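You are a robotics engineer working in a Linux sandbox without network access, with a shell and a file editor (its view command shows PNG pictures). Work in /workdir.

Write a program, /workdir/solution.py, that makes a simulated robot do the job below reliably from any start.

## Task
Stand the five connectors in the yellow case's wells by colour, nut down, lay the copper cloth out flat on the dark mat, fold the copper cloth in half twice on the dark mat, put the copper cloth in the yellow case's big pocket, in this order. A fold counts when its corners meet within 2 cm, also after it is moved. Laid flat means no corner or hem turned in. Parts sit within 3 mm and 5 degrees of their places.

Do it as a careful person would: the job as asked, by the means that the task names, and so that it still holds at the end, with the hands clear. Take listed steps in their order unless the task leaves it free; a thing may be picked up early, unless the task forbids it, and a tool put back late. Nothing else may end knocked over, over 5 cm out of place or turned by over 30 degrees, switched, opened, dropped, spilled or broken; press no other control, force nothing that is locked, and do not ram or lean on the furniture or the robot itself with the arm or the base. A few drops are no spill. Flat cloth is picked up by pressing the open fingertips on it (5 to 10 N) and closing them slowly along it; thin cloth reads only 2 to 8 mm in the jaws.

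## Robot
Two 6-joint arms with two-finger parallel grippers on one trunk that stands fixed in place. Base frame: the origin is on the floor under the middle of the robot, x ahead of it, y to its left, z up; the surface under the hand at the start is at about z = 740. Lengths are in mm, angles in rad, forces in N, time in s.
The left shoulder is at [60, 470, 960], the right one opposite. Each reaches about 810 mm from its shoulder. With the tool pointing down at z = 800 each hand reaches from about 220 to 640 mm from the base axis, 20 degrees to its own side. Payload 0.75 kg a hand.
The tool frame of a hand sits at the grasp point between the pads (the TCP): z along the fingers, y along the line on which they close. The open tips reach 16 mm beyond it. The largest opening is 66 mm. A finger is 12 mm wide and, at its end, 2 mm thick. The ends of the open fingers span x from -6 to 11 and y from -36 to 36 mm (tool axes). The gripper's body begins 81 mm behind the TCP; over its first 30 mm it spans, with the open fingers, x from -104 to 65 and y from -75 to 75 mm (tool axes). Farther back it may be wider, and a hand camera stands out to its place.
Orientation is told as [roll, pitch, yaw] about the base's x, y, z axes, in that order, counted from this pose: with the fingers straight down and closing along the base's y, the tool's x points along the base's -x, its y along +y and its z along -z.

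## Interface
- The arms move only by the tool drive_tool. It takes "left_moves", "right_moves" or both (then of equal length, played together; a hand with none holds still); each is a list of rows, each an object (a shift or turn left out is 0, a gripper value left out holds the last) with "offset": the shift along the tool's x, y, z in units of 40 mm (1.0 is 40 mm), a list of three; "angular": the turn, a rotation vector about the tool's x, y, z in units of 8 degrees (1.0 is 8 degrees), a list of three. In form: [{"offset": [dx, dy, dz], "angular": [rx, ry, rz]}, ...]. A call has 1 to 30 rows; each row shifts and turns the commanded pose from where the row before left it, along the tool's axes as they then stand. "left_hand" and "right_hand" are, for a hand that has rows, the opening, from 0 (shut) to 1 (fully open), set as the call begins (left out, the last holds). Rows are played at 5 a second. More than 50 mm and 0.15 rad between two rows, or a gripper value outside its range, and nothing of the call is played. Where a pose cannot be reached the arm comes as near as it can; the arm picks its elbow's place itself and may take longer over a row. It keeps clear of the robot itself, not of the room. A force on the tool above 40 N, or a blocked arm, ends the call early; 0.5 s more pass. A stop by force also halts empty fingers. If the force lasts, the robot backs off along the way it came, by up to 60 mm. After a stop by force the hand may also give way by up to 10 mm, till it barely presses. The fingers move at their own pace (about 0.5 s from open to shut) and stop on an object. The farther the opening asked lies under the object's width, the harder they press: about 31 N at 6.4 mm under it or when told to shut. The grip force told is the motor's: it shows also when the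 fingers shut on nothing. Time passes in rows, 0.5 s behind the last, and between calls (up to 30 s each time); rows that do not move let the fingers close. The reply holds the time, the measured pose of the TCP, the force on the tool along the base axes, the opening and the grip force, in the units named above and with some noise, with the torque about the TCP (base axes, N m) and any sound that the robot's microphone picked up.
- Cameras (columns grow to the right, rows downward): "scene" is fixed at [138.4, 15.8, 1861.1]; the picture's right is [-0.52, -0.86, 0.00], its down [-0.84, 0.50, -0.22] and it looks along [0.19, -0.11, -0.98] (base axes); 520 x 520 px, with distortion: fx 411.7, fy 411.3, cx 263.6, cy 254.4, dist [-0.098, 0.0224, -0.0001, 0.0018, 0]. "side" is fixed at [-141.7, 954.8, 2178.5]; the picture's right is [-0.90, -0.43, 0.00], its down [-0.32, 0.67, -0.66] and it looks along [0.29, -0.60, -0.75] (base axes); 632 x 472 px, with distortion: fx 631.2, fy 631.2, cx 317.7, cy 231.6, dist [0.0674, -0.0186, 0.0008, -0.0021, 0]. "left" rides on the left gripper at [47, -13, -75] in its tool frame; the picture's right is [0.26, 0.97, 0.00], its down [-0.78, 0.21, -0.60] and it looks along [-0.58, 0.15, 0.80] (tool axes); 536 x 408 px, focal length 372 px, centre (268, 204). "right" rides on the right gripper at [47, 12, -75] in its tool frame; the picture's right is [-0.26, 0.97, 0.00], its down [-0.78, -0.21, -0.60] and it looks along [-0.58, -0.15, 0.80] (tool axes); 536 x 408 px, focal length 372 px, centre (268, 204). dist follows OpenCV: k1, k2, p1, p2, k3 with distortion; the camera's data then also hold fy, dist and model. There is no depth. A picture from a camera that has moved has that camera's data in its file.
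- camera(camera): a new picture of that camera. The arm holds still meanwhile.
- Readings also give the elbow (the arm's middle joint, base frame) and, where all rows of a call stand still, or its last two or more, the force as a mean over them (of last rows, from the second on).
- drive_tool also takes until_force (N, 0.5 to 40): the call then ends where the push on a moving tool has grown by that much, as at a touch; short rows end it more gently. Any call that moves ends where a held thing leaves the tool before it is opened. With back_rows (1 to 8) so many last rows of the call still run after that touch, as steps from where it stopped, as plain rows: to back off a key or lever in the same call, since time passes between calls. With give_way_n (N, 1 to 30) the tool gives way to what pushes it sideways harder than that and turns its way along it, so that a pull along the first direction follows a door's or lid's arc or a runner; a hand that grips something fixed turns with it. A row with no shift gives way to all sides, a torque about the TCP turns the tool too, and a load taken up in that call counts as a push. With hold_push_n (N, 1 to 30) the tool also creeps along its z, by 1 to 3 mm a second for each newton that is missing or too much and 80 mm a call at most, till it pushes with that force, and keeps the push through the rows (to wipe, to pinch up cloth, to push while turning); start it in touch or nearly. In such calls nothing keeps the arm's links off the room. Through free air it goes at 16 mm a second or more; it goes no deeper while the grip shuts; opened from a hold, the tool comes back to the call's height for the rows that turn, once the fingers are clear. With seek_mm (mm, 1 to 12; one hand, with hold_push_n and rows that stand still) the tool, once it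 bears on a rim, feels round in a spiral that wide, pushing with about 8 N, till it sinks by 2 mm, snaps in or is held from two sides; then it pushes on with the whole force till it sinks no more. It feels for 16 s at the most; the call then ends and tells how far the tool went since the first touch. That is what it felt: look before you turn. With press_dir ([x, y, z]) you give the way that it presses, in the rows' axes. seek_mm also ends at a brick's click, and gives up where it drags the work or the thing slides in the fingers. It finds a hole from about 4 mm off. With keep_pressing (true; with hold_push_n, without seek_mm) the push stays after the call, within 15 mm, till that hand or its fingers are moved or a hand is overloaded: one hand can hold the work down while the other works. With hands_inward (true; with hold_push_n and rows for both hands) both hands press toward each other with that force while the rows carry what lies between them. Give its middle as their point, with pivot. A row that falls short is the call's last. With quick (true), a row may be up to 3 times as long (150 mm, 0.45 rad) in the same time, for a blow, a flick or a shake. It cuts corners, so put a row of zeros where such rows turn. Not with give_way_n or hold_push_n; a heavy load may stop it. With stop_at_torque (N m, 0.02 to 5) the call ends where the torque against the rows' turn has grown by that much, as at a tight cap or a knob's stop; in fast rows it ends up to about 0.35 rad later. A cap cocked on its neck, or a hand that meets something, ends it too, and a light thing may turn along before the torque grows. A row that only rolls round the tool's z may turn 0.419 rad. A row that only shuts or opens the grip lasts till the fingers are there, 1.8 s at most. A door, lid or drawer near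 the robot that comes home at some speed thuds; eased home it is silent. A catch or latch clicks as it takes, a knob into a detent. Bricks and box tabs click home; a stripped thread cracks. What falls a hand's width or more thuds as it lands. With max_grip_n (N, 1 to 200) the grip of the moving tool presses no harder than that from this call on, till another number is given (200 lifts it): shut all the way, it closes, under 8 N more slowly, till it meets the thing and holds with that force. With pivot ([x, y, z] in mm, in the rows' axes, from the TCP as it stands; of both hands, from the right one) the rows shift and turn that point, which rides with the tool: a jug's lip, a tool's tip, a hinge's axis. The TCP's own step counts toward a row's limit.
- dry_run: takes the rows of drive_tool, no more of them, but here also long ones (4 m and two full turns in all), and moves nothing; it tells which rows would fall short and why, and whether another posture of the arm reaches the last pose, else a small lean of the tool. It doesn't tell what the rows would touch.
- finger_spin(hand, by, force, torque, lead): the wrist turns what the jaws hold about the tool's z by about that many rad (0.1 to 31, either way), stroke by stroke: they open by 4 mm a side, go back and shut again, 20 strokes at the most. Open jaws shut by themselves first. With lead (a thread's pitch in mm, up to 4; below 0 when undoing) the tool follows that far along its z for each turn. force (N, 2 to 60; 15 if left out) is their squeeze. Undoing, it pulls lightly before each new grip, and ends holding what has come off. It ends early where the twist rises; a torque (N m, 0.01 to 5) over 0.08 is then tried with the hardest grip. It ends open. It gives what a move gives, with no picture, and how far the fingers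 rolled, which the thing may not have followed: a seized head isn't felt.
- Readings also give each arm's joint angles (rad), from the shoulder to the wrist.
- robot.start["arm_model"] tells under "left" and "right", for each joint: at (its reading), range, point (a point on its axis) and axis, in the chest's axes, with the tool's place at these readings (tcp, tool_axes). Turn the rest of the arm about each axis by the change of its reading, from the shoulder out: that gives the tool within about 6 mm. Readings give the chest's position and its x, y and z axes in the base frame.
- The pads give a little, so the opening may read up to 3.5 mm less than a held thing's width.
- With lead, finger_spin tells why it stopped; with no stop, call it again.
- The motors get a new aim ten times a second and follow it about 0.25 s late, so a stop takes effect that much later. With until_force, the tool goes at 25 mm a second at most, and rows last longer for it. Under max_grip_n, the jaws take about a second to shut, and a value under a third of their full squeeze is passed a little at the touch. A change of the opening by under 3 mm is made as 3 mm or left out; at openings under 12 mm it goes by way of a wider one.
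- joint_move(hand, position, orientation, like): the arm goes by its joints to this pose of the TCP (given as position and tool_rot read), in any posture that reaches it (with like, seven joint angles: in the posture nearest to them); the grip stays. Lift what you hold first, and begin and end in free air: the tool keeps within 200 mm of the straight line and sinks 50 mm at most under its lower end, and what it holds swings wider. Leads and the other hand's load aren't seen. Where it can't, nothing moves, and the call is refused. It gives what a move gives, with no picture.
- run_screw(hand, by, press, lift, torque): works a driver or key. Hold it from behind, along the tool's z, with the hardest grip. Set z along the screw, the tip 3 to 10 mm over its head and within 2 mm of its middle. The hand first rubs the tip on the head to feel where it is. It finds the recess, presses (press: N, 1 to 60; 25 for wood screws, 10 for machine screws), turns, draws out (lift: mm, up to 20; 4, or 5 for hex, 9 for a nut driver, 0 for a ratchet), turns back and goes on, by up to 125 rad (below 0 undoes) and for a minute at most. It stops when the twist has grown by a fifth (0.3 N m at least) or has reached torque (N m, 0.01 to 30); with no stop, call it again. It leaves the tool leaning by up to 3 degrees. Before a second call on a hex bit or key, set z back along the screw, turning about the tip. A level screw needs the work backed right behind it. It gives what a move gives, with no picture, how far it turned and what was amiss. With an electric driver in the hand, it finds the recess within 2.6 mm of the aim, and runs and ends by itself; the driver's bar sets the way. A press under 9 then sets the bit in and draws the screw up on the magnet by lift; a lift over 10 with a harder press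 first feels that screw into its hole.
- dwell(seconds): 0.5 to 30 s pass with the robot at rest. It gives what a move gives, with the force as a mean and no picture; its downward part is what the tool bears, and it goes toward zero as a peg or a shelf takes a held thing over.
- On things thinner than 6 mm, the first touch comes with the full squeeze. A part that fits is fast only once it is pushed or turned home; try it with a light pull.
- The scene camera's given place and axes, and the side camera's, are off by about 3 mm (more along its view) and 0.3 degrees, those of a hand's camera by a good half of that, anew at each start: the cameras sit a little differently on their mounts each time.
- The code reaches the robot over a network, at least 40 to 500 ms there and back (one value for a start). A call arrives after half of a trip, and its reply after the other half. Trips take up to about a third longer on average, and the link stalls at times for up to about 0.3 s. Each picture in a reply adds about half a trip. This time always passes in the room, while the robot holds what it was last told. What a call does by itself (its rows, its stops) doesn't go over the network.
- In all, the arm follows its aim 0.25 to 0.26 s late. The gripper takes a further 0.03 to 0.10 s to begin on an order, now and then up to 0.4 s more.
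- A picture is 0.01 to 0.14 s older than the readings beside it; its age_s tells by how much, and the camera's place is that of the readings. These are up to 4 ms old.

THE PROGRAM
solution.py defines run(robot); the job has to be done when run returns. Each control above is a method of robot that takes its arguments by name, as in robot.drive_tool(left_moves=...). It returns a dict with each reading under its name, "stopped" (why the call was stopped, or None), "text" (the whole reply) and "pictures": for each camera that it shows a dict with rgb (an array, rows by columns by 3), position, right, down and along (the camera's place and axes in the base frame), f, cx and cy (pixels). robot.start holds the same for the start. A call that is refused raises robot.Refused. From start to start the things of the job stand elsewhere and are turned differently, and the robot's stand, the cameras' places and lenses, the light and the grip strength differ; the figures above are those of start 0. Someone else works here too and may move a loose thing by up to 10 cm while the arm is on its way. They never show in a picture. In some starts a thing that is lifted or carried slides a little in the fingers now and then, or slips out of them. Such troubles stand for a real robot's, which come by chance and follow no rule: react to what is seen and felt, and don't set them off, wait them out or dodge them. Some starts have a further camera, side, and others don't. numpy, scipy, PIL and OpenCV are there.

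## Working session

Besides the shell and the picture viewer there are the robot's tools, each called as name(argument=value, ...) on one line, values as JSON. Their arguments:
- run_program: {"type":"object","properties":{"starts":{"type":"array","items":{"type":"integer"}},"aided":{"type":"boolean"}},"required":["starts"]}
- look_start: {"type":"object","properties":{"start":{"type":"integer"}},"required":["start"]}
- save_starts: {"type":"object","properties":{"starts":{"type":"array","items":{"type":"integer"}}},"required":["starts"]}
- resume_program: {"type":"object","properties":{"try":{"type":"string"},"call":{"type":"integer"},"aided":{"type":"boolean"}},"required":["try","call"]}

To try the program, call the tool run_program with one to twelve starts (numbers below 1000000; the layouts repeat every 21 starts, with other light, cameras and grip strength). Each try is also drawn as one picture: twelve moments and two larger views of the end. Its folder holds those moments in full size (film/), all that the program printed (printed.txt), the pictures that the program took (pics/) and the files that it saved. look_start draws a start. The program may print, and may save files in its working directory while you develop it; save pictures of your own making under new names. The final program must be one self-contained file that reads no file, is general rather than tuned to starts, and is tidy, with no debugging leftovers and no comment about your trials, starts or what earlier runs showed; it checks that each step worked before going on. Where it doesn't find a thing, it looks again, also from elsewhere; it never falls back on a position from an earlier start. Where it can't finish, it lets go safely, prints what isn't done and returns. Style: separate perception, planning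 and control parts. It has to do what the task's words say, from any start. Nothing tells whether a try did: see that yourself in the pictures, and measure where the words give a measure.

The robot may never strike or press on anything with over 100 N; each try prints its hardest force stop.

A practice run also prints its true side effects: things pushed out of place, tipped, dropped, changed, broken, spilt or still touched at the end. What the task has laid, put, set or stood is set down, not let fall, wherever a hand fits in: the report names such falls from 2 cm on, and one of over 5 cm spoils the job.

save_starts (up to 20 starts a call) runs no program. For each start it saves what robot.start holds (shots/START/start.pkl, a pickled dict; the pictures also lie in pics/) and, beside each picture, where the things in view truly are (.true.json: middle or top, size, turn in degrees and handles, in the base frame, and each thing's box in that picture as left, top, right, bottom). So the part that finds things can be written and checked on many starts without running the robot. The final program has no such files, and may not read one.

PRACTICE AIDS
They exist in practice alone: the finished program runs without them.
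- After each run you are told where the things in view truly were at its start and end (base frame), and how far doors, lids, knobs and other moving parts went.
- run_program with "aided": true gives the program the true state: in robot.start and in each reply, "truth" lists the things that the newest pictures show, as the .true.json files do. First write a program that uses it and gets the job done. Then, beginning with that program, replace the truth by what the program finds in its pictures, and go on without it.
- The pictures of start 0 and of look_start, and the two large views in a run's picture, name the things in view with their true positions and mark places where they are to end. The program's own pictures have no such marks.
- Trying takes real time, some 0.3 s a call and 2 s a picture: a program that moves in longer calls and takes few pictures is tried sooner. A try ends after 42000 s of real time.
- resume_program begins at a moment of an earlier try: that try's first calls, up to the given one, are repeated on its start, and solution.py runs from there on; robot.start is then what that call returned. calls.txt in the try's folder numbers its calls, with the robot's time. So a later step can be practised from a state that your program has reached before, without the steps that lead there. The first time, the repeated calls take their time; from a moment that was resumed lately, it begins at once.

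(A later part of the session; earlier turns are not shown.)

View /workdir/pics/m0.png

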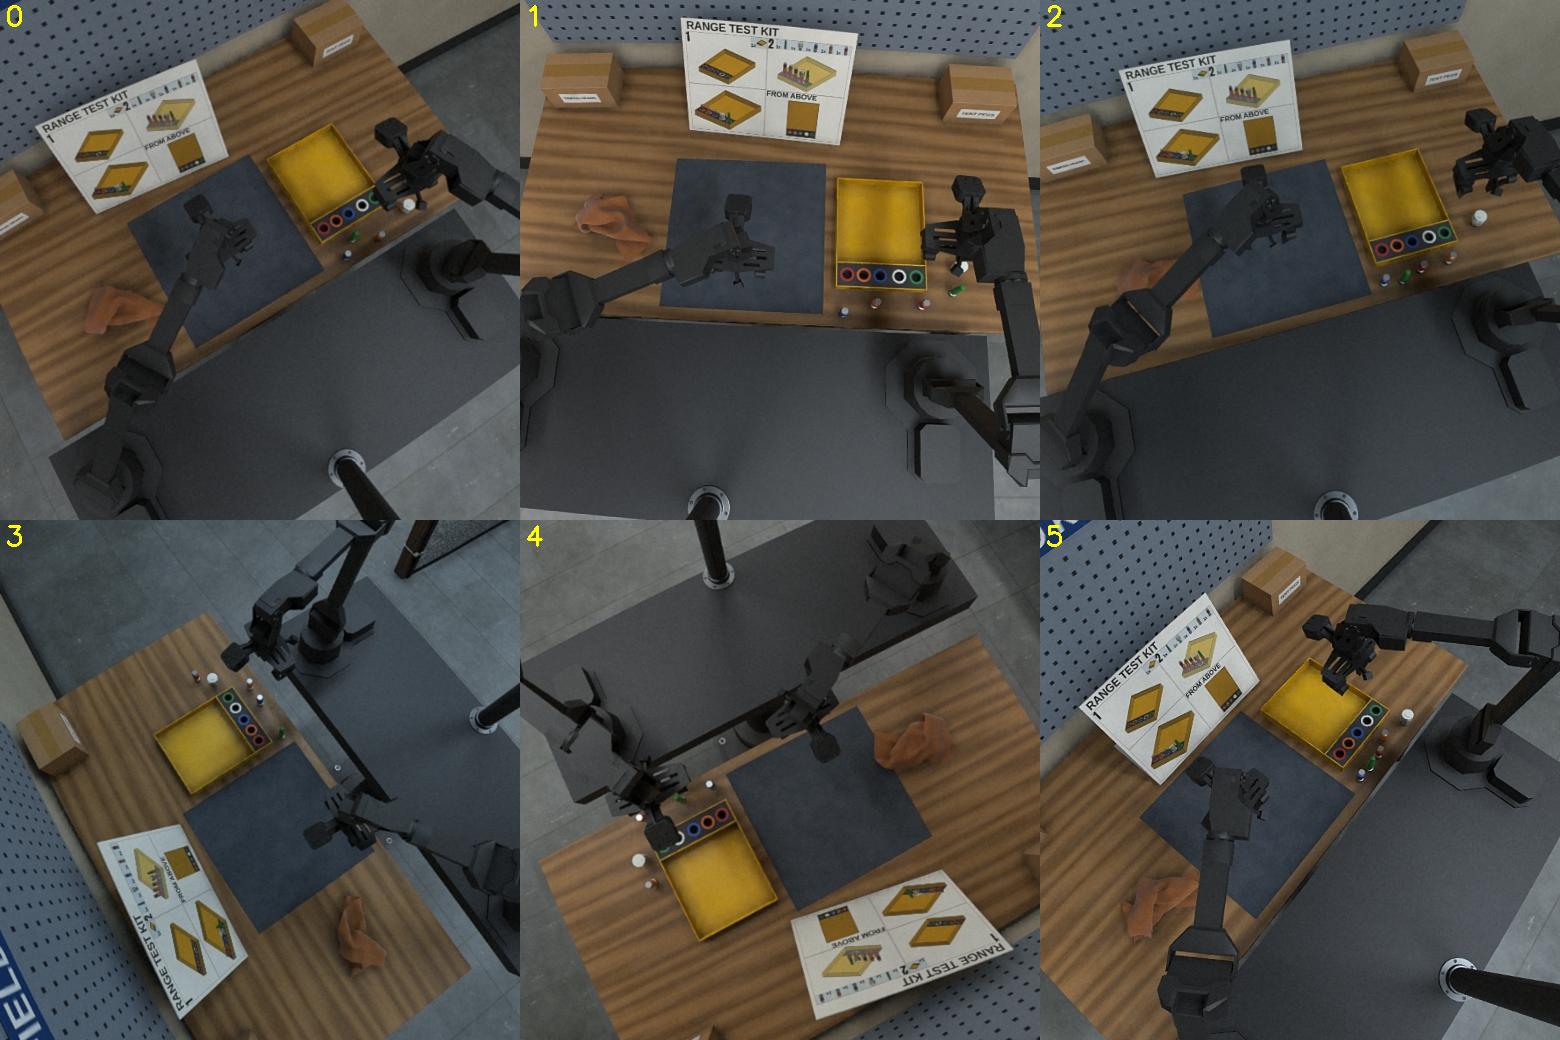

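View /workdir/pics/m6.png

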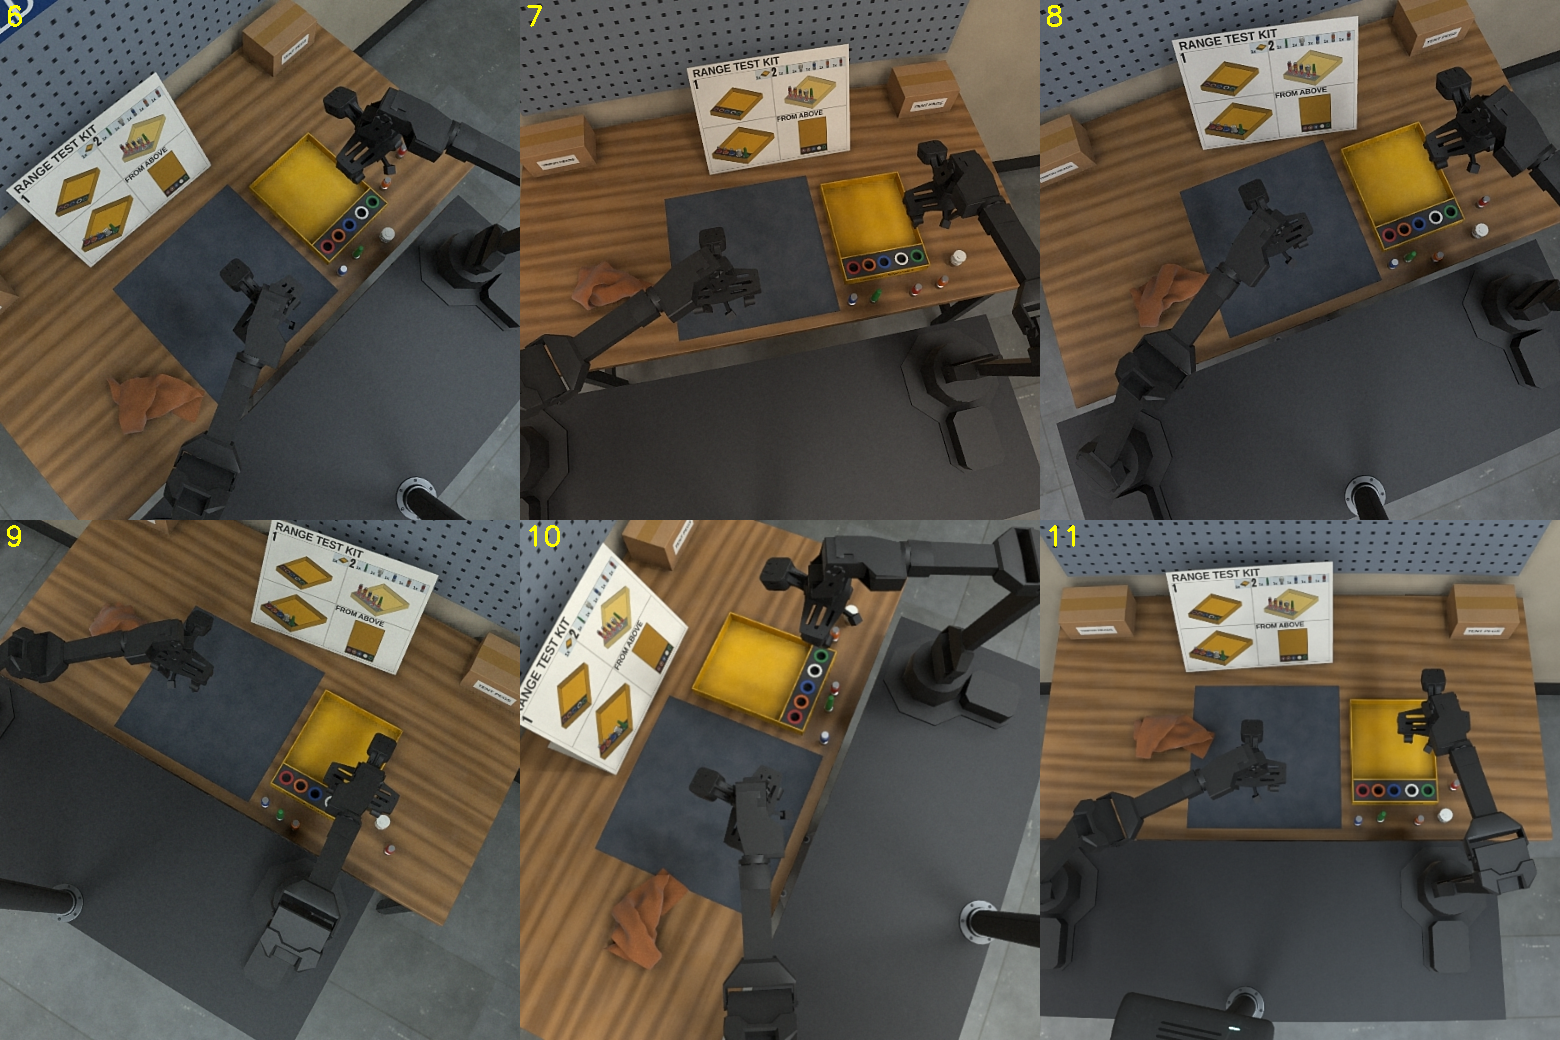

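View /workdir/pics/m12.png

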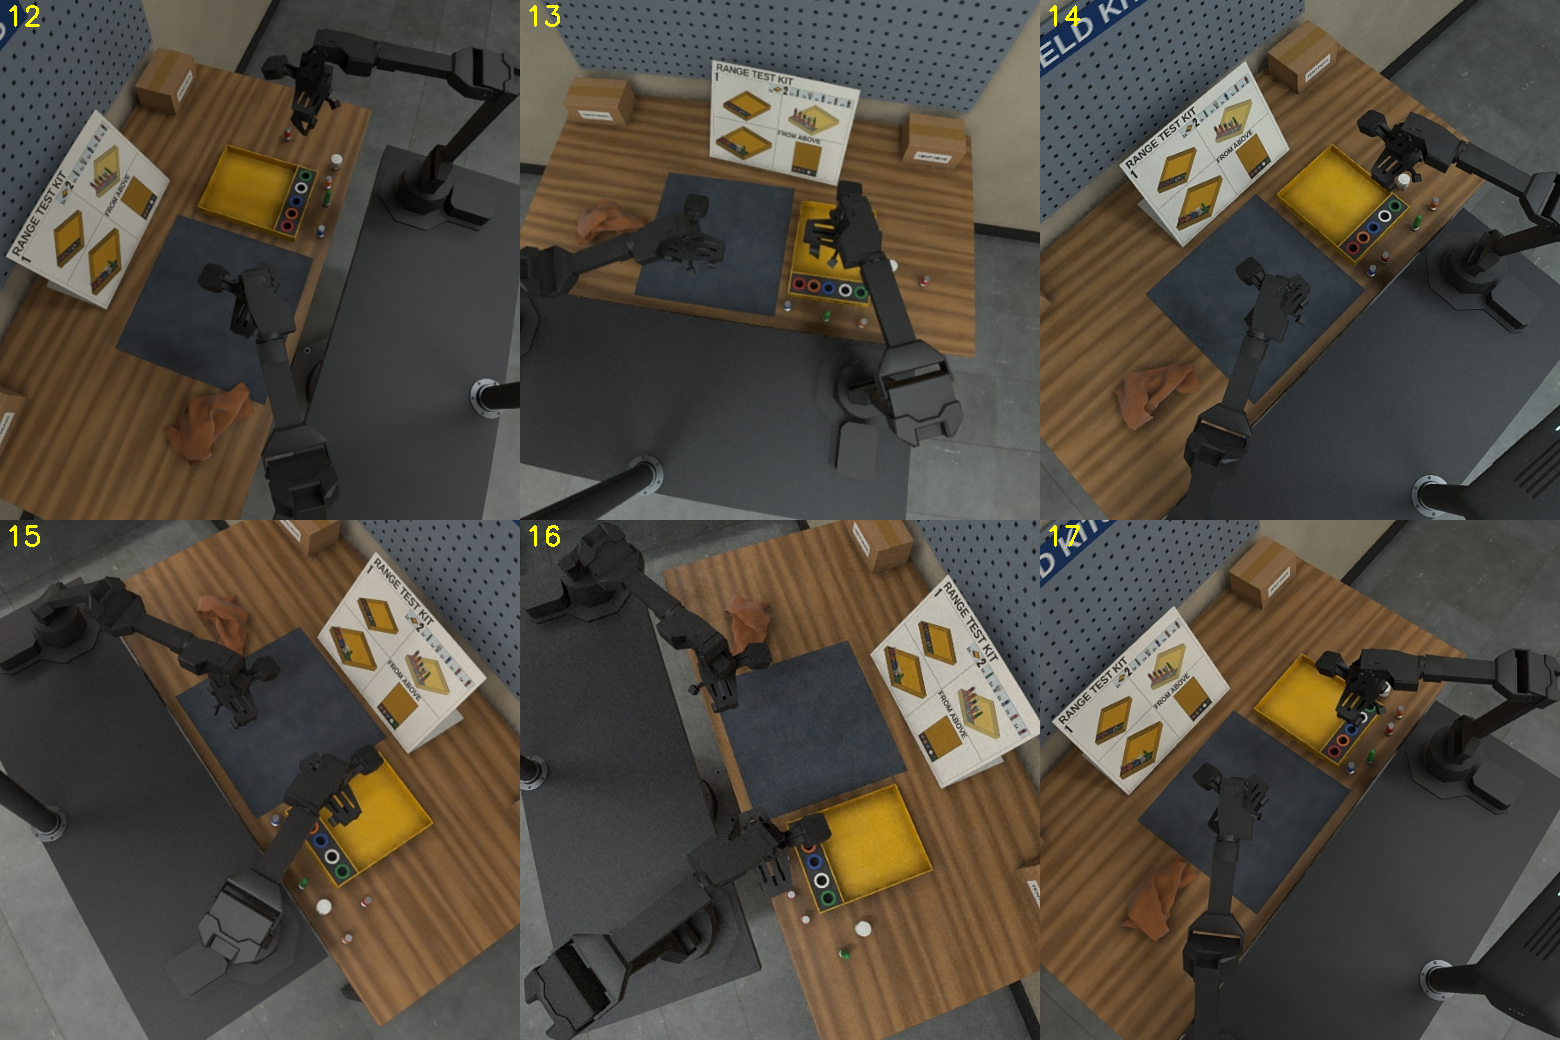

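View /workdir/pics/m18.png

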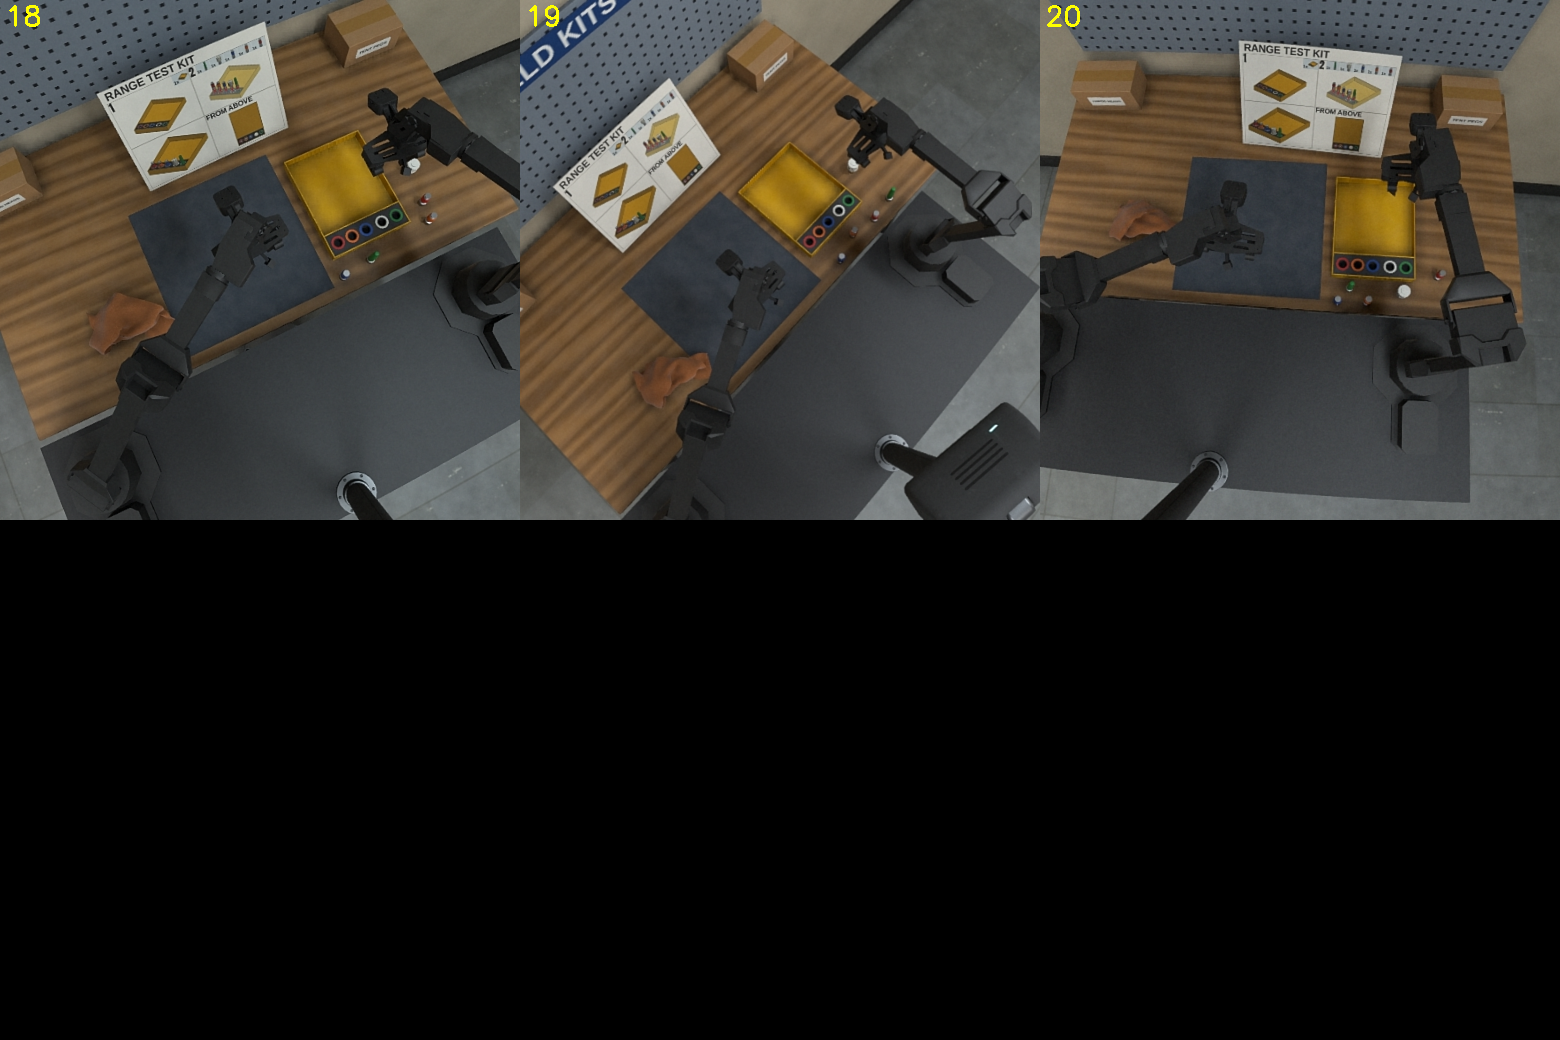

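```bash
cd /workdir; grep -E "^[0-9]+ " sum.txt | cut -c1-60,150-; grep -E "dark mat|yellow case \{" sum.txt | sort | uniq -c; grep leaflet sum.txt | cut -c1-100; grep copper sum.txt | cut -c18-
```

```text
0 ['scene', 'right', 'left', 'side'] L [351.2, -13.6, 951.1][60.0, -470.0, 0.0] cam [ 138.4   15.8 1861.1] 411.7 371.6 371.6
1 ['scene', 'right', 'left', 'side'] L [284.5, -39.1, 951.4] [60.0, -470.0, 0.0] cam [  74.1 -143.8 1843.9] 446.4 371.6 371.6
2 ['scene', 'right', 'left', 'side'] L [351.2, -9.3, 951.1]  [60.0, -470.0, 0.0] cam [   3.1    6.3 1809.6] 437.5 371.6 371.6
3 ['scene', 'right', 'left', 'side'] L [351.4, -1.2, 950.9]  [60.0, -470.0, 0.0] cam [ 572.6  -17.7 1858.5] 377.4 371.6 371.6
4 ['scene', 'right', 'left', 'side'] L [285.7, -32.5, 951.2] [60.0, -470.0, 0.0] cam [ 504.9 -178.9 1862.5] 421.0 371.6 371.6
5 ['scene', 'right', 'left', 'side'] L [351.1, 22.1, 951.4]  [60.0, -470.0, 0.0] cam [ 108.8  134.4 1806.6] 419.7 371.6 371.6
6 ['scene', 'right', 'left', 'side'] L [284.6, -41.8, 950.8]] [60.0, -470.0, 0.0] cam [ 216.9   39.9 1888. ] 456.5 371.6 371.6
7 ['scene', 'right', 'left', 'side'] L [287.2, -18.1, 951.4] [60.0, -470.0, 0.0] cam [  19.9  -82.3 1807.6] 433.1 371.6 371.6
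8 ['scene', 'right', 'left', 'side'] L [351.9, -11.9, 951.2]0.0] [60.0, -470.0, 0.0] cam [ 161.4   -4.2 1844.9] 440.7 371.6 371.6
9 ['scene', 'right', 'left', 'side'] L [352.0, -0.2, 973.8] 0.0, -470.0, 0.0] cam [ -25.2 -426.8 2226. ] 599.2 371.6 371.6
10 ['scene', 'right', 'left', 'side'] L [286.8, -16.4, 951.10] [60.0, -470.0, 0.0] cam [ 198.4   95.7 1866.7] 488.7 371.6 371.6
11 ['scene', 'right', 'left', 'side'] L [287.1, -22.5, 951.8 0.0] [60.0, -470.0, 0.0] cam [ -29.1 -135.4 2196.1] 558.3 371.6 371.6
12 ['scene', 'right', 'left', 'side'] L [351.8, 7.9, 951.8] 0] [60.0, -470.0, 0.0] cam [ 268.1  204.3 1826.4] 421.2 371.6 371.6
13 ['scene', 'right', 'left', 'side'] L [284.3, -44.0, 951.4] [60.0, -470.0, 0.0] cam [  17.2 -291.9 1843.1] 398.2 371.6 371.6
14 ['scene', 'right', 'left', 'side'] L [283.6, -45.5, 951.1 0.0] [60.0, -470.0, 0.0] cam [  28.4  160.1 2150.2] 564.7 371.6 371.6
15 ['scene', 'right', 'left', 'side'] L [284.2, -43.5, 950.8 [60.0, -470.0, 0.0] cam [  33.2 -565.  2140.4] 580.2 371.6 371.6
16 ['scene', 'right', 'left', 'side'] L [286.3, -29.5, 951.2 [60.0, -470.0, 0.0] cam [ 276.2 -485.7 1833.6] 444.5 371.6 371.6
17 ['scene', 'right', 'left', 'side'] L [351.9, -14.8, 950.9] [60.0, -470.0, 0.0] cam [  31.2  180.5 2134.7] 546.9 371.6 371.6
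18 ['scene', 'right', 'left', 'side'] L [351.4, -16.4, 950.6.0] [60.0, -470.0, 0.0] cam [ 162.3   53.  1871. ] 443.6 371.6 371.6
19 ['scene', 'right', 'left', 'side'] L [283.0, -51.5, 950.6 [60.0, -470.0, 0.0] cam [  74.9   90.7 2203.5] 522.8 371.6 371.6
20 ['scene', 'right', 'left', 'side'] L [287.2, -25.2, 976.2, 0.0] [60.0, -470.0, 0.0] cam [  51.6 -207.1 1844.5] 410.4 371.6 371.6
     13      dark mat {'top': [430.0, -30.0, 742.0], 'size': [410.0, 410.0], 'yaw': -90.0}
      2      dark mat {'top': [430.0, -80.0, 742.0], 'size': [410.0, 410.0], 'yaw': -90.0}
      1      dark mat {'top': [430.0, 20.0, 742.0], 'size': [410.0, 410.0], 'yaw': -90.0}
      2      dark mat {'top': [480.0, -30.0, 742.0], 'size': [410.0, 410.0], 'yaw': -90.0}
      3      dark mat {'top': [480.0, -80.0, 742.0], 'size': [410.0, 410.0], 'yaw': -90.0}
      1      yellow case {'centre': [435.0, -325.0, 757.0], 'size': [226.0, 290.0, 34.0], 'yaw': -90.0, 'tilt': 0, 'foot_top_z': [740.0, 774.0]}
     13      yellow case {'centre': [435.0, -375.0, 757.0], 'size': [226.0, 290.0, 34.0], 'yaw': -90.0, 'tilt': 0, 'foot_top_z': [740.0, 774.0]}
      2      yellow case {'centre': [435.0, -425.0, 757.0], 'size': [226.0, 290.0, 34.0], 'yaw': -90.0, 'tilt': 0, 'foot_top_z': [740.0, 774.0]}
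      2      yellow case {'centre': [485.0, -375.0, 757.0], 'size': [226.0, 290.0, 34.0], 'yaw': -90.0, 'tilt': 0, 'foot_top_z': [740.0, 774.0]}
      3      yellow case {'centre': [485.0, -425.0, 757.0], 'size': [226.0, 290.0, 34.0], 'yaw': -90.0, 'tilt': 0, 'foot_top_z': [740.0, 774.0]}
     leaflet {'centre': [777.0, 18.0, 873.0], 'size': [420.0, 193.0, 265.0], 'yaw': -97.0, 'tilt': 0
     leaflet {'centre': [789.0, 22.0, 873.0], 'size': [420.0, 193.0, 265.0], 'yaw': -94.0, 'tilt': 0
     leaflet {'centre': [751.0, -135.0, 873.0], 'size': [420.0, 193.0, 265.0], 'yaw': -89.0, 'tilt':
     leaflet {'centre': [772.0, -65.0, 873.0], 'size': [420.0, 193.0, 265.0], 'yaw': -89.0, 'tilt': 
 {'centre': [429.0, 304.0, 762.0], 'corners': [[362.0, 188.0, 741.0], [524.0, 330.0, 741.0], [414.0, 406.0, 748.0], [327.0, 242.0, 741.0]], 'top_z': 797.0, 'own_corners': [[524.0, 330.0, 741.0], [429.0, 302.0, 741.0], [327.0, 242.0, 741.0], [506.0, 333.0, 760.0]], 'lies_open': 0.19}
 {'centre': [443.0, 336.0, 757.0], 'corners': [[403.0, 211.0, 749.0], [533.0, 379.0, 741.0], [424.0, 434.0, 746.0], [334.0, 273.0, 741.0]], 'top_z': 795.0, 'own_corners': [[533.0, 379.0, 741.0], [437.0, 352.0, 741.0], [334.0, 273.0, 741.0], [510.0, 322.0, 741.0]], 'lies_open': 0.21}
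 {'centre': [402.0, 297.0, 759.0], 'corners': [[435.0, 171.0, 760.0], [458.0, 384.0, 741.0], [336.0, 358.0, 748.0], [334.0, 197.0, 741.0]], 'top_z': 795.0, 'own_corners': [[458.0, 384.0, 741.0], [398.0, 311.0, 741.0], [334.0, 197.0, 741.0], [466.0, 361.0, 741.0]], 'lies_open': 0.23}
 {'centre': [471.0, 295.0, 761.0], 'corners': [[424.0, 173.0, 741.0], [546.0, 360.0, 749.0], [451.0, 382.0, 770.0], [380.0, 218.0, 741.0]], 'top_z': 797.0, 'own_corners': [[546.0, 360.0, 749.0], [461.0, 302.0, 741.0], [380.0, 218.0, 741.0], [530.0, 288.0, 752.0]], 'lies_open': 0.17}
 {'centre': [451.0, 274.0, 759.0], 'corners': [[462.0, 149.0, 754.0], [534.0, 336.0, 741.0], [418.0, 364.0, 750.0], [364.0, 184.0, 741.0]], 'top_z': 796.0, 'own_corners': [[503.0, 358.0, 750.0], [448.0, 287.0, 741.0], [364.0, 184.0, 741.0], [534.0, 336.0, 741.0]], 'lies_open': 0.24}
 {'centre': [439.0, 307.0, 761.0], 'corners': [[417.0, 183.0, 743.0], [519.0, 359.0, 741.0], [421.0, 400.0, 746.0], [351.0, 230.0, 741.0]], 'top_z': 805.0, 'own_corners': [[519.0, 359.0, 741.0], [435.0, 323.0, 741.0], [351.0, 230.0, 741.0], [489.0, 298.0, 741.0]], 'lies_open': 0.19}
 {'centre': [365.0, 285.0, 761.0], 'corners': [[285.0, 176.0, 742.0], [471.0, 327.0, 760.0], [343.0, 379.0, 762.0], [246.0, 245.0, 741.0]], 'top_z': 801.0, 'own_corners': [[471.0, 327.0, 760.0], [373.0, 290.0, 741.0], [246.0, 245.0, 741.0], [435.0, 310.0, 766.0]], 'lies_open': 0.21}
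 {'centre': [446.0, 298.0, 762.0], 'corners': [[431.0, 169.0, 741.0], [521.0, 363.0, 744.0], [429.0, 382.0, 765.0], [377.0, 201.0, 741.0]], 'top_z': 809.0, 'own_corners': [[521.0, 363.0, 744.0], [442.0, 302.0, 741.0], [377.0, 201.0, 741.0], [519.0, 336.0, 742.0]], 'lies_open': 0.19}
 {'centre': [384.0, 288.0, 761.0], 'corners': [[318.0, 186.0, 741.0], [391.0, 154.0, 743.0], [430.0, 375.0, 753.0], [328.0, 369.0, 766.0]], 'top_z': 807.0, 'own_corners': [[430.0, 375.0, 753.0], [382.0, 299.0, 741.0], [318.0, 186.0, 741.0], [440.0, 306.0, 748.0]], 'lies_open': 0.2}
 {'centre': [467.0, 310.0, 759.0], 'corners': [[407.0, 205.0, 741.0], [502.0, 190.0, 755.0], [514.0, 401.0, 744.0], [410.0, 378.0, 750.0]], 'top_z': 797.0, 'own_corners': [[514.0, 401.0, 744.0], [465.0, 325.0, 741.0], [407.0, 205.0, 741.0], [538.0, 373.0, 741.0]], 'lies_open': 0.23}
 {'centre': [457.0, 287.0, 759.0], 'corners': [[391.0, 175.0, 743.0], [467.0, 153.0, 743.0], [514.0, 366.0, 754.0], [397.0, 362.0, 752.0]], 'top_z': 794.0, 'own_corners': [[514.0, 366.0, 754.0], [463.0, 298.0, 741.0], [391.0, 175.0, 743.0], [511.0, 325.0, 747.0]], 'lies_open': 0.21}
 {'centre': [482.0, 247.0, 759.0], 'corners': [[417.0, 141.0, 743.0], [490.0, 110.0, 748.0], [527.0, 341.0, 746.0], [420.0, 323.0, 751.0]], 'top_z': 791.0, 'own_corners': [[527.0, 341.0, 746.0], [482.0, 265.0, 741.0], [417.0, 141.0, 743.0], [543.0, 295.0, 741.0]], 'lies_open': 0.22}
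 {'centre': [393.0, 267.0, 758.0], 'corners': [[347.0, 141.0, 745.0], [489.0, 307.0, 744.0], [387.0, 360.0, 754.0], [291.0, 200.0, 741.0]], 'top_z': 794.0, 'own_corners': [[489.0, 307.0, 744.0], [394.0, 281.0, 741.0], [291.0, 200.0, 741.0], [455.0, 246.0, 741.0]], 'lies_open': 0.21}
 {'centre': [429.0, 324.0, 758.0], 'corners': [[369.0, 225.0, 741.0], [462.0, 204.0, 745.0], [467.0, 413.0, 741.0], [347.0, 389.0, 743.0]], 'top_z': 793.0, 'own_corners': [[467.0, 413.0, 741.0], [422.0, 339.0, 741.0], [369.0, 225.0, 741.0], [512.0, 363.0, 742.0]], 'lies_open': 0.22}
 {'centre': [427.0, 291.0, 763.0], 'corners': [[406.0, 160.0, 755.0], [503.0, 345.0, 752.0], [386.0, 368.0, 765.0], [346.0, 193.0, 741.0]], 'top_z': 810.0, 'own_corners': [[503.0, 345.0, 752.0], [426.0, 291.0, 741.0], [346.0, 193.0, 741.0], [490.0, 332.0, 756.0]], 'lies_open': 0.19}
 {'centre': [465.0, 301.0, 760.0], 'corners': [[440.0, 170.0, 745.0], [540.0, 359.0, 752.0], [434.0, 392.0, 770.0], [378.0, 220.0, 741.0]], 'top_z': 802.0, 'own_corners': [[540.0, 359.0, 752.0], [464.0, 313.0, 741.0], [378.0, 220.0, 741.0], [533.0, 325.0, 741.0]], 'lies_open': 0.19}
 {'centre': [434.0, 265.0, 760.0], 'corners': [[390.0, 142.0, 741.0], [520.0, 312.0, 750.0], [418.0, 355.0, 759.0], [339.0, 178.0, 741.0]], 'top_z': 794.0, 'own_corners': [[520.0, 312.0, 750.0], [436.0, 271.0, 741.0], [339.0, 178.0, 741.0], [493.0, 280.0, 748.0]], 'lies_open': 0.19}
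 {'centre': [446.0, 259.0, 759.0], 'corners': [[406.0, 142.0, 741.0], [479.0, 133.0, 753.0], [481.0, 358.0, 755.0], [384.0, 327.0, 755.0]], 'top_z': 788.0, 'own_corners': [[481.0, 358.0, 755.0], [448.0, 268.0, 741.0], [406.0, 142.0, 741.0], [494.0, 313.0, 741.0]], 'lies_open': 0.19}
 {'centre': [376.0, 340.0, 760.0], 'corners': [[365.0, 229.0, 769.0], [441.0, 421.0, 741.0], [357.0, 440.0, 748.0], [291.0, 270.0, 741.0]], 'top_z': 795.0, 'own_corners': [[441.0, 421.0, 741.0], [361.0, 351.0, 741.0], [284.0, 285.0, 741.0], [455.0, 352.0, 741.0]], 'lies_open': 0.21}
 {'centre': [353.0, 261.0, 761.0], 'corners': [[320.0, 138.0, 758.0], [437.0, 315.0, 753.0], [318.0, 331.0, 769.0], [264.0, 173.0, 743.0]], 'top_z': 798.0, 'own_corners': [[437.0, 315.0, 753.0], [353.0, 275.0, 741.0], [264.0, 173.0, 743.0], [426.0, 274.0, 741.0]], 'lies_open': 0.18}
 {'centre': [410.0, 294.0, 760.0], 'corners': [[391.0, 161.0, 743.0], [469.0, 370.0, 744.0], [360.0, 371.0, 762.0], [325.0, 206.0, 741.0]], 'top_z': 799.0, 'own_corners': [[469.0, 370.0, 744.0], [405.0, 307.0, 741.0], [325.0, 206.0, 741.0], [484.0, 346.0, 741.0]], 'lies_open': 0.21}
```

```bash
cd /workdir; grep -E "attenuator|load|aerial" sum.txt | grep -v "'tilt': 0" | head; python3 - <<'E'
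import json,glob,numpy as np
P={}
for i in range(21):
    th={}
    for f in glob.glob(f'shots/{i}/pics/*.true.json'):
        for t in json.load(open(f))['things']: th[t['name']]=t
    c=np.array(th['yellow case']['centre'][:2])
    cs=[(n,np.array(t['centre'][:2])) for n,t in th.items() if any(k in n for k in('atten','load','aerial'))]
    d=min(np.linalg.norm(a[1]-b[1]) for a in cs for b in cs if a is not b)
    print(i,c,[(n[:3],tuple(int(v) for v in p)) for n,p in cs],round(d))
E
python3 - <<'E'
import cv2,numpy as np
ims=[cv2.imread(f'/workdir/shots/{i}/pics/000_right.png') for i in (1,3,4,7,10,16)]
cv2.imwrite('/workdir/pics/a.png',np.vstack([np.hstack(ims[:3]),np.hstack(ims[3:])]))
E
```

```text
0 [ 435. -375.] [('red', (313, -580)), ('ora', (222, -409)), ('blu', (226, -301)), ('whi', (253, -523)), ('gre', (259, -344))] 54
1 [ 435. -375.] [('red', (255, -479)), ('ora', (253, -360)), ('blu', (227, -282)), ('whi', (350, -569)), ('gre', (292, -560))] 59
2 [ 435. -375.] [('red', (251, -373)), ('ora', (253, -451)), ('blu', (244, -270)), ('whi', (333, -562)), ('gre', (237, -318))] 49
3 [ 485. -425.] [('red', (417, -635)), ('ora', (291, -512)), ('blu', (296, -447)), ('whi', (381, -587)), ('gre', (304, -318))] 60
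4 [ 485. -375.] [('red', (281, -480)), ('ora', (445, -532)), ('blu', (289, -280)), ('whi', (378, -529)), ('gre', (286, -369))] 67
5 [ 435. -375.] [('red', (241, -361)), ('ora', (259, -409)), ('blu', (241, -274)), ('whi', (241, -494)), ('gre', (238, -315))] 41
6 [ 435. -375.] [('red', (363, -630)), ('ora', (332, -526)), ('blu', (253, -270)), ('whi', (235, -417)), ('gre', (257, -331))] 61
7 [ 485. -425.] [('red', (284, -481)), ('ora', (291, -554)), ('blu', (291, -317)), ('whi', (342, -613)), ('gre', (286, -374))] 57
8 [ 435. -375.] [('red', (316, -553)), ('ora', (228, -382)), ('blu', (251, -270)), ('whi', (248, -507)), ('gre', (252, -315))] 45
9 [ 435. -375.] [('red', (290, -597)), ('ora', (230, -367)), ('blu', (242, -275)), ('whi', (339, -549)), ('gre', (232, -323))] 44
10 [ 435. -375.] [('red', (260, -393)), ('ora', (312, -530)), ('blu', (239, -267)), ('whi', (295, -594)), ('gre', (258, -348))] 45
11 [ 435. -375.] [('red', (337, -535)), ('ora', (242, -434)), ('blu', (241, -276)), ('whi', (252, -501)), ('gre', (251, -336))] 61
12 [ 485. -375.] [('red', (469, -589)), ('ora', (304, -462)), ('blu', (280, -304)), ('whi', (301, -533)), ('gre', (291, -406))] 57
13 [ 435. -375.] [('red', (382, -639)), ('ora', (238, -474)), ('blu', (256, -267)), ('whi', (406, -537)), ('gre', (242, -375))] 99
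14 [ 435. -425.] [('red', (244, -377)), ('ora', (247, -592)), ('blu', (243, -326)), ('whi', (352, -582)), ('gre', (245, -510))] 51
15 [ 435. -375.] [('red', (328, -551)), ('ora', (241, -596)), ('blu', (259, -270)), ('whi', (235, -507)), ('gre', (228, -436))] 71
16 [ 485. -425.] [('red', (294, -475)), ('ora', (305, -538)), ('blu', (309, -394)), ('whi', (421, -603)), ('gre', (362, -641))] 64
17 [ 435. -425.] [('red', (238, -486)), ('ora', (244, -547)), ('blu', (258, -327)), ('whi', (318, -577)), ('gre', (233, -383))] 61
18 [ 435. -325.] [('red', (328, -505)), ('ora', (275, -492)), ('blu', (241, -216)), ('whi', (422, -517)), ('gre', (250, -301))] 55
19 [ 435. -375.] [('red', (233, -478)), ('ora', (247, -398)), ('blu', (223, -313)), ('whi', (384, -555)), ('gre', (242, -560))] 81
20 [ 435. -375.] [('red', (308, -556)), ('ora', (226, -360)), ('blu', (222, -280)), ('whi', (253, -453)), ('gre', (261, -313))] 51
```

View /workdir/pics/a.png

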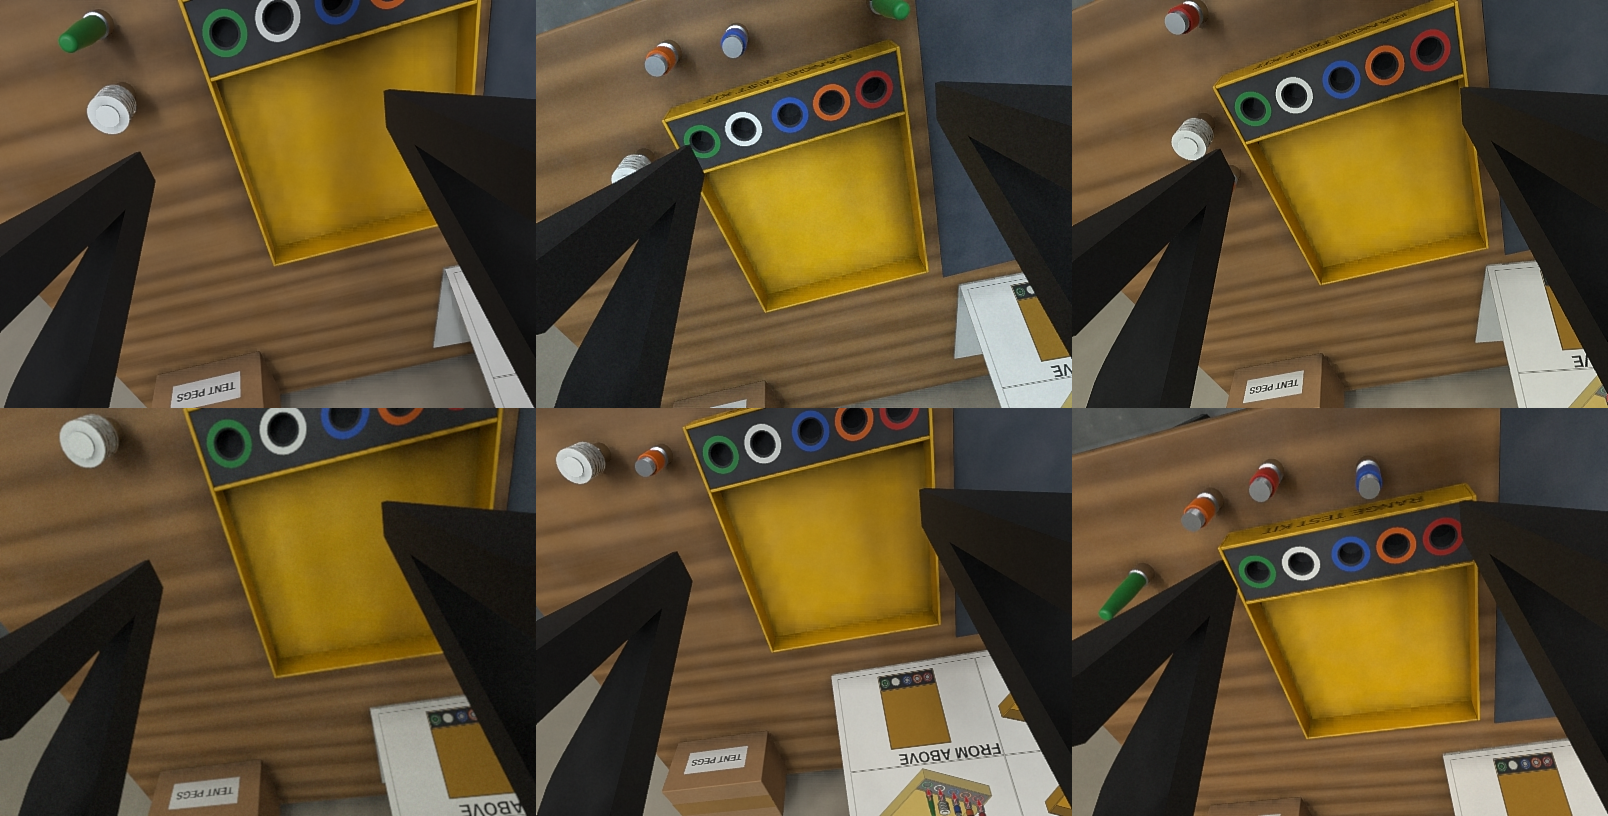

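```bash
mkdir -p /workdir/dev; cd /workdir; cat > dev/base0.py <<'E'
import numpy as np, pickle, time, cv2
from scipy.spatial.transform import Rotation as Rot
R0=np.diag([-1.,1,-1])
def Rof(rpy): return Rot.from_euler('xyz',rpy).as_matrix()@R0
def tiltR(yaw,tilt_dir,tilt):
    "yaw (deg); fingers lean by tilt toward heading tilt_dir"
    a=np.radians(tilt_dir); ax=np.array([np.sin(a),-np.cos(a),0])
    return Rot.from_rotvec(ax*np.radians(tilt)).as_matrix()@Rof([0,0,np.radians(yaw)])
LOG=[]
class Bot:
    def __init__(s,r):
        s.r=r; s.st=dict(r.start); s.cmd={h:(np.array(s.st[h+'_position']),Rof(s.st[h+'_tool_rot'])) for h in('left','right')}
        LOG.append(('start',None,r.start))
    def call(s,name,tag='',**k):
        t=time.time(); o=getattr(s.r,name)(**k); s.st.update(o); LOG.append((name+':'+tag,{h:(v[0].copy(),v[1].copy()) for h,v in s.cmd.items()},o))
        print(name,tag,'real %.1f'%(time.time()-t),'clock',o.get('clock'),'stopped',o.get('stopped'),list(o.get('pictures',{})))
        return o
    def move(s,h,p,R,step=30,hold=0,tag='',**k):
        p0,Ra=s.cmd[h]; p=np.array(p,float); rv=Rot.from_matrix(Ra.T@R).as_rotvec()
        n=int(max(1,np.ceil(np.linalg.norm(p-p0)/step),np.ceil(np.linalg.norm(rv)/0.12)))
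        rows=[];Rc=Ra
        for i in range(n):
            rows.append({'offset':list(map(float,Rc.T@(p-p0)/n/40)),'angular':list(map(float,np.degrees(rv/n)/8))}); Rc=Rc@Rot.from_rotvec(rv/n).as_matrix()
        rows+=[{'offset':[0,0,0]}]*hold
        s.cmd[h]=(p,R)
        for i in range(0,len(rows),30):
            o=s.call('drive_tool',tag=tag,**{h+'_moves':rows[i:i+30]},**k)
        pm=np.array(o[h+'_position']); e=Rot.from_matrix(Rof(o[h+'_tool_rot'])@R.T).as_rotvec()
        print('   want',p.round(1),'err',(pm-p).round(1),np.degrees(e).round(2),'F',o[h+'_wrist_force'],'q',o[h+'_joint angles'])
        return o
def save(): pickle.dump(LOG,open('log.pkl','wb'))
E
cat dev/base0.py > solution.py; cat >> solution.py <<'E'
def run(robot):
    b=Bot(robot)
    print(dir(robot))
    try:
        o=b.move('right',[300,-400,1000],tiltR(0,0,0)); print(o['text'])
        o=b.move('right',[300,-400,1000],tiltR(0,0,0))
        o=b.move('right',[300,-400,1000],tiltR(0,0,0),hold=3)
        o=b.call('camera',camera='right'); print(o['text'])
        o=b.call('dwell',seconds=2); print(o['text'])
        o=b.move('right',[300,-375,920],tiltR(0,0,0))
        o=b.move('right',[320,-375,860],tiltR(0,0,0))
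        o=b.move('right',[320,-375,860],tiltR(0,0,0))
        o=b.move('left',[380,290,950],tiltR(0,0,0))
        o=b.move('left',[400,290,860],tiltR(0,0,0))
        o=b.call('camera',camera='scene')
        o=b.call('dry_run',left_moves=[{'offset':[-10,-5,0]}]); print(o)
    finally: save()
E
```

```text
(no output)
```

run_program(starts=[0], aided=true)

```text
start 0: the program ran to its end; ended at 18 s after 12 calls; force stops 0; side effects: none; picture: runs/003_start0/film.png
truly, at the start (base frame, mm): red attenuator middle [313.0, -580.0, 768.0], turned -94.0 degrees; orange attenuator middle [222.0, -409.0, 768.0], turned -172.0 degrees; blue attenuator middle [226.0, -301.0, 768.0], turned -99.0 degrees; white finned load middle [253.0, -523.0, 769.0], turned -159.0 degrees; green stub aerial middle [259.0, -344.0, 780.0], turned -52.0 degrees; copper cloth middle [429.0, 304.0, 762.0], its own corners [[524.0, 330.0, 741.0], [429.0, 302.0, 741.0], [327.0, 242.0, 741.0], [506.0, 333.0, 760.0]], 19% lying open; dark mat top [430.0, -30.0, 742.0], turned -90.0 degrees; yellow case's big pocket top [465.0, -375.0, 744.0], turned -90.0 degrees; yellow case middle [435.0, -375.0, 757.0], turned -90.0 degrees; leaflet middle [777.0, 18.0, 873.0], turned -97.0 degrees
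truly, at the end (base frame, mm): red attenuator middle [313.0, -580.0, 768.0], turned -94.0 degrees; orange attenuator middle [222.0, -409.0, 768.0], turned -172.0 degrees; blue attenuator middle [226.0, -301.0, 768.0], turned -99.0 degrees; white finned load middle [253.0, -523.0, 769.0], turned -159.0 degrees; green stub aerial middle [259.0, -344.0, 780.0], turned -52.0 degrees; copper cloth middle [429.0, 304.0, 762.0], its own corners [[524.0, 330.0, 741.0], [429.0, 302.0, 741.0], [327.0, 242.0, 741.0], [506.0, 333.0, 760.0]], 19% lying open; dark mat top [430.0, -30.0, 742.0], turned -90.0 degrees; yellow case's big pocket top [465.0, -375.0, 744.0], turned -90.0 degrees; yellow case middle [435.0, -375.0, 757.0], turned -90.0 degrees
-0.57 -0.11] F [0.8, 1.0, 1.3] q [0.354, -0.026, 0.0, 2.318, 0.0, 0.84, 0.354]
drive_tool  real 1.0 clock 11.8 stopped None []
   want [ 320. -375.  860.] err [1.9 2.  2.8] [ 0.17 -0.57 -0.11] F [-0.1, 0.9, 1.2] q [0.354, -0.023, 0.0, 2.32, 0.0, 0.836, 0.354]
drive_tool  real 2.8 clock 14.9 stopped None []
   want [380. 290. 950.] err [-0.6 -2.1 -2.9] [-0.4   0.4   0.23] F [2.1, -1.6, 0.2] q [0.513, 0.094, 0.0, 1.838, 0.01, 1.211, 0.511]
drive_tool  real 1.8 clock 16.7 stopped None []
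   want [400. 290. 860.] err [-0.8 -4.4  5.4] [-0.97 -0.52 -0.  ] F [0.8, -0.6, 1.0] q [0.492, 0.262, 0.0, 1.909, 0.014, 0.956, 0.483]
camera  real 1.0 clock None stopped None ['scene']
dry_run  real 0.6 clock None stopped None []
{'stopped': None, 'text': 'left hand would fall short: row 1 (row 1: joint 2 at its end (1 is at the shoulder); short by 237.0 mm and 0.0 rad; no clear posture reaches the last pose from here)', 'left hand would fall short': 'row 1 (row 1: joint 2 at its end (1 is at the shoulder); short by 237.0 mm and 0.0 rad; no clear posture reaches the last pose from here)', 'truth': [{'name': 'red attenuator', 'centre': [313.0, -580.0, 768.0], 'size': [20.0, 20.0, 56.0], 'yaw': -94.0, 'tilt': 0, 'foot_top_z': [740.0, 797.0]}, {'name': 'orange attenuator', 'centre': [222.0, -409.0, 768.0], 'size': [20.0, 20.0, 56.0], 'yaw': -172.0, 'tilt': 0, 'foot_top_z': [740.0, 797.0]}, {'name': 'blue attenuator', 'centre': [226.0, -301.0, 768.0], 'size': [20.0, 20.0, 56.0], 'yaw': -99.0, 'tilt': 0, 'foot_top_z': [740.0, 797.0]}, {'name': 'white finned load', 'centre': [253.0, -523.0, 769.0], 'size': [32.0, 32.0, 58.0], 'yaw': -159.0, 'tilt': 0, 'foot_top_z': [740.0, 798.0]}, {'name': 'green stub aerial', 'centre': [259.0, -344.0, 780.0], 'size': [20.0, 20.0, 80.0], 'yaw': -52.0, 'tilt': 0, 'foot_top_z': [740.0, 820.0]}, {'name': 'copper cloth', 'centre': [429.0, 304.0, 762.0], 'corners': [[362.0, 188.0, 741.0], [524.0, 330.0, 741.0], [414.0, 406.0, 748.0], [327.0, 242.0, 741.0]], 'top_z': 797.0, 'own_corners': [[524.0, 330.0, 741.0], [429.0, 302.0, 741.0], [327.0, 242.0, 741.0], [506.0, 333.0, 760.0]], 'lies_open': 0.19}, {'name': 'dark mat', 'top': [430.0, -30.0, 742.0], 'size': [410.0, 410.0], 'yaw': -90.0}, {'name': "yellow case's big pocket", 'top': [465.0, -375.0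, 744.0], 'size': [220.0, 223.0], 'yaw': -90.0}, {'name': 'yellow case', 'centre': [435.0, -375.0, 757.0], 'size': [226.0, 290.0, 34.0], 'yaw': -90.0, 'tilt': 0, 'foot_top_z': [740.0, 774.0]}], 'pictures': {}}
```

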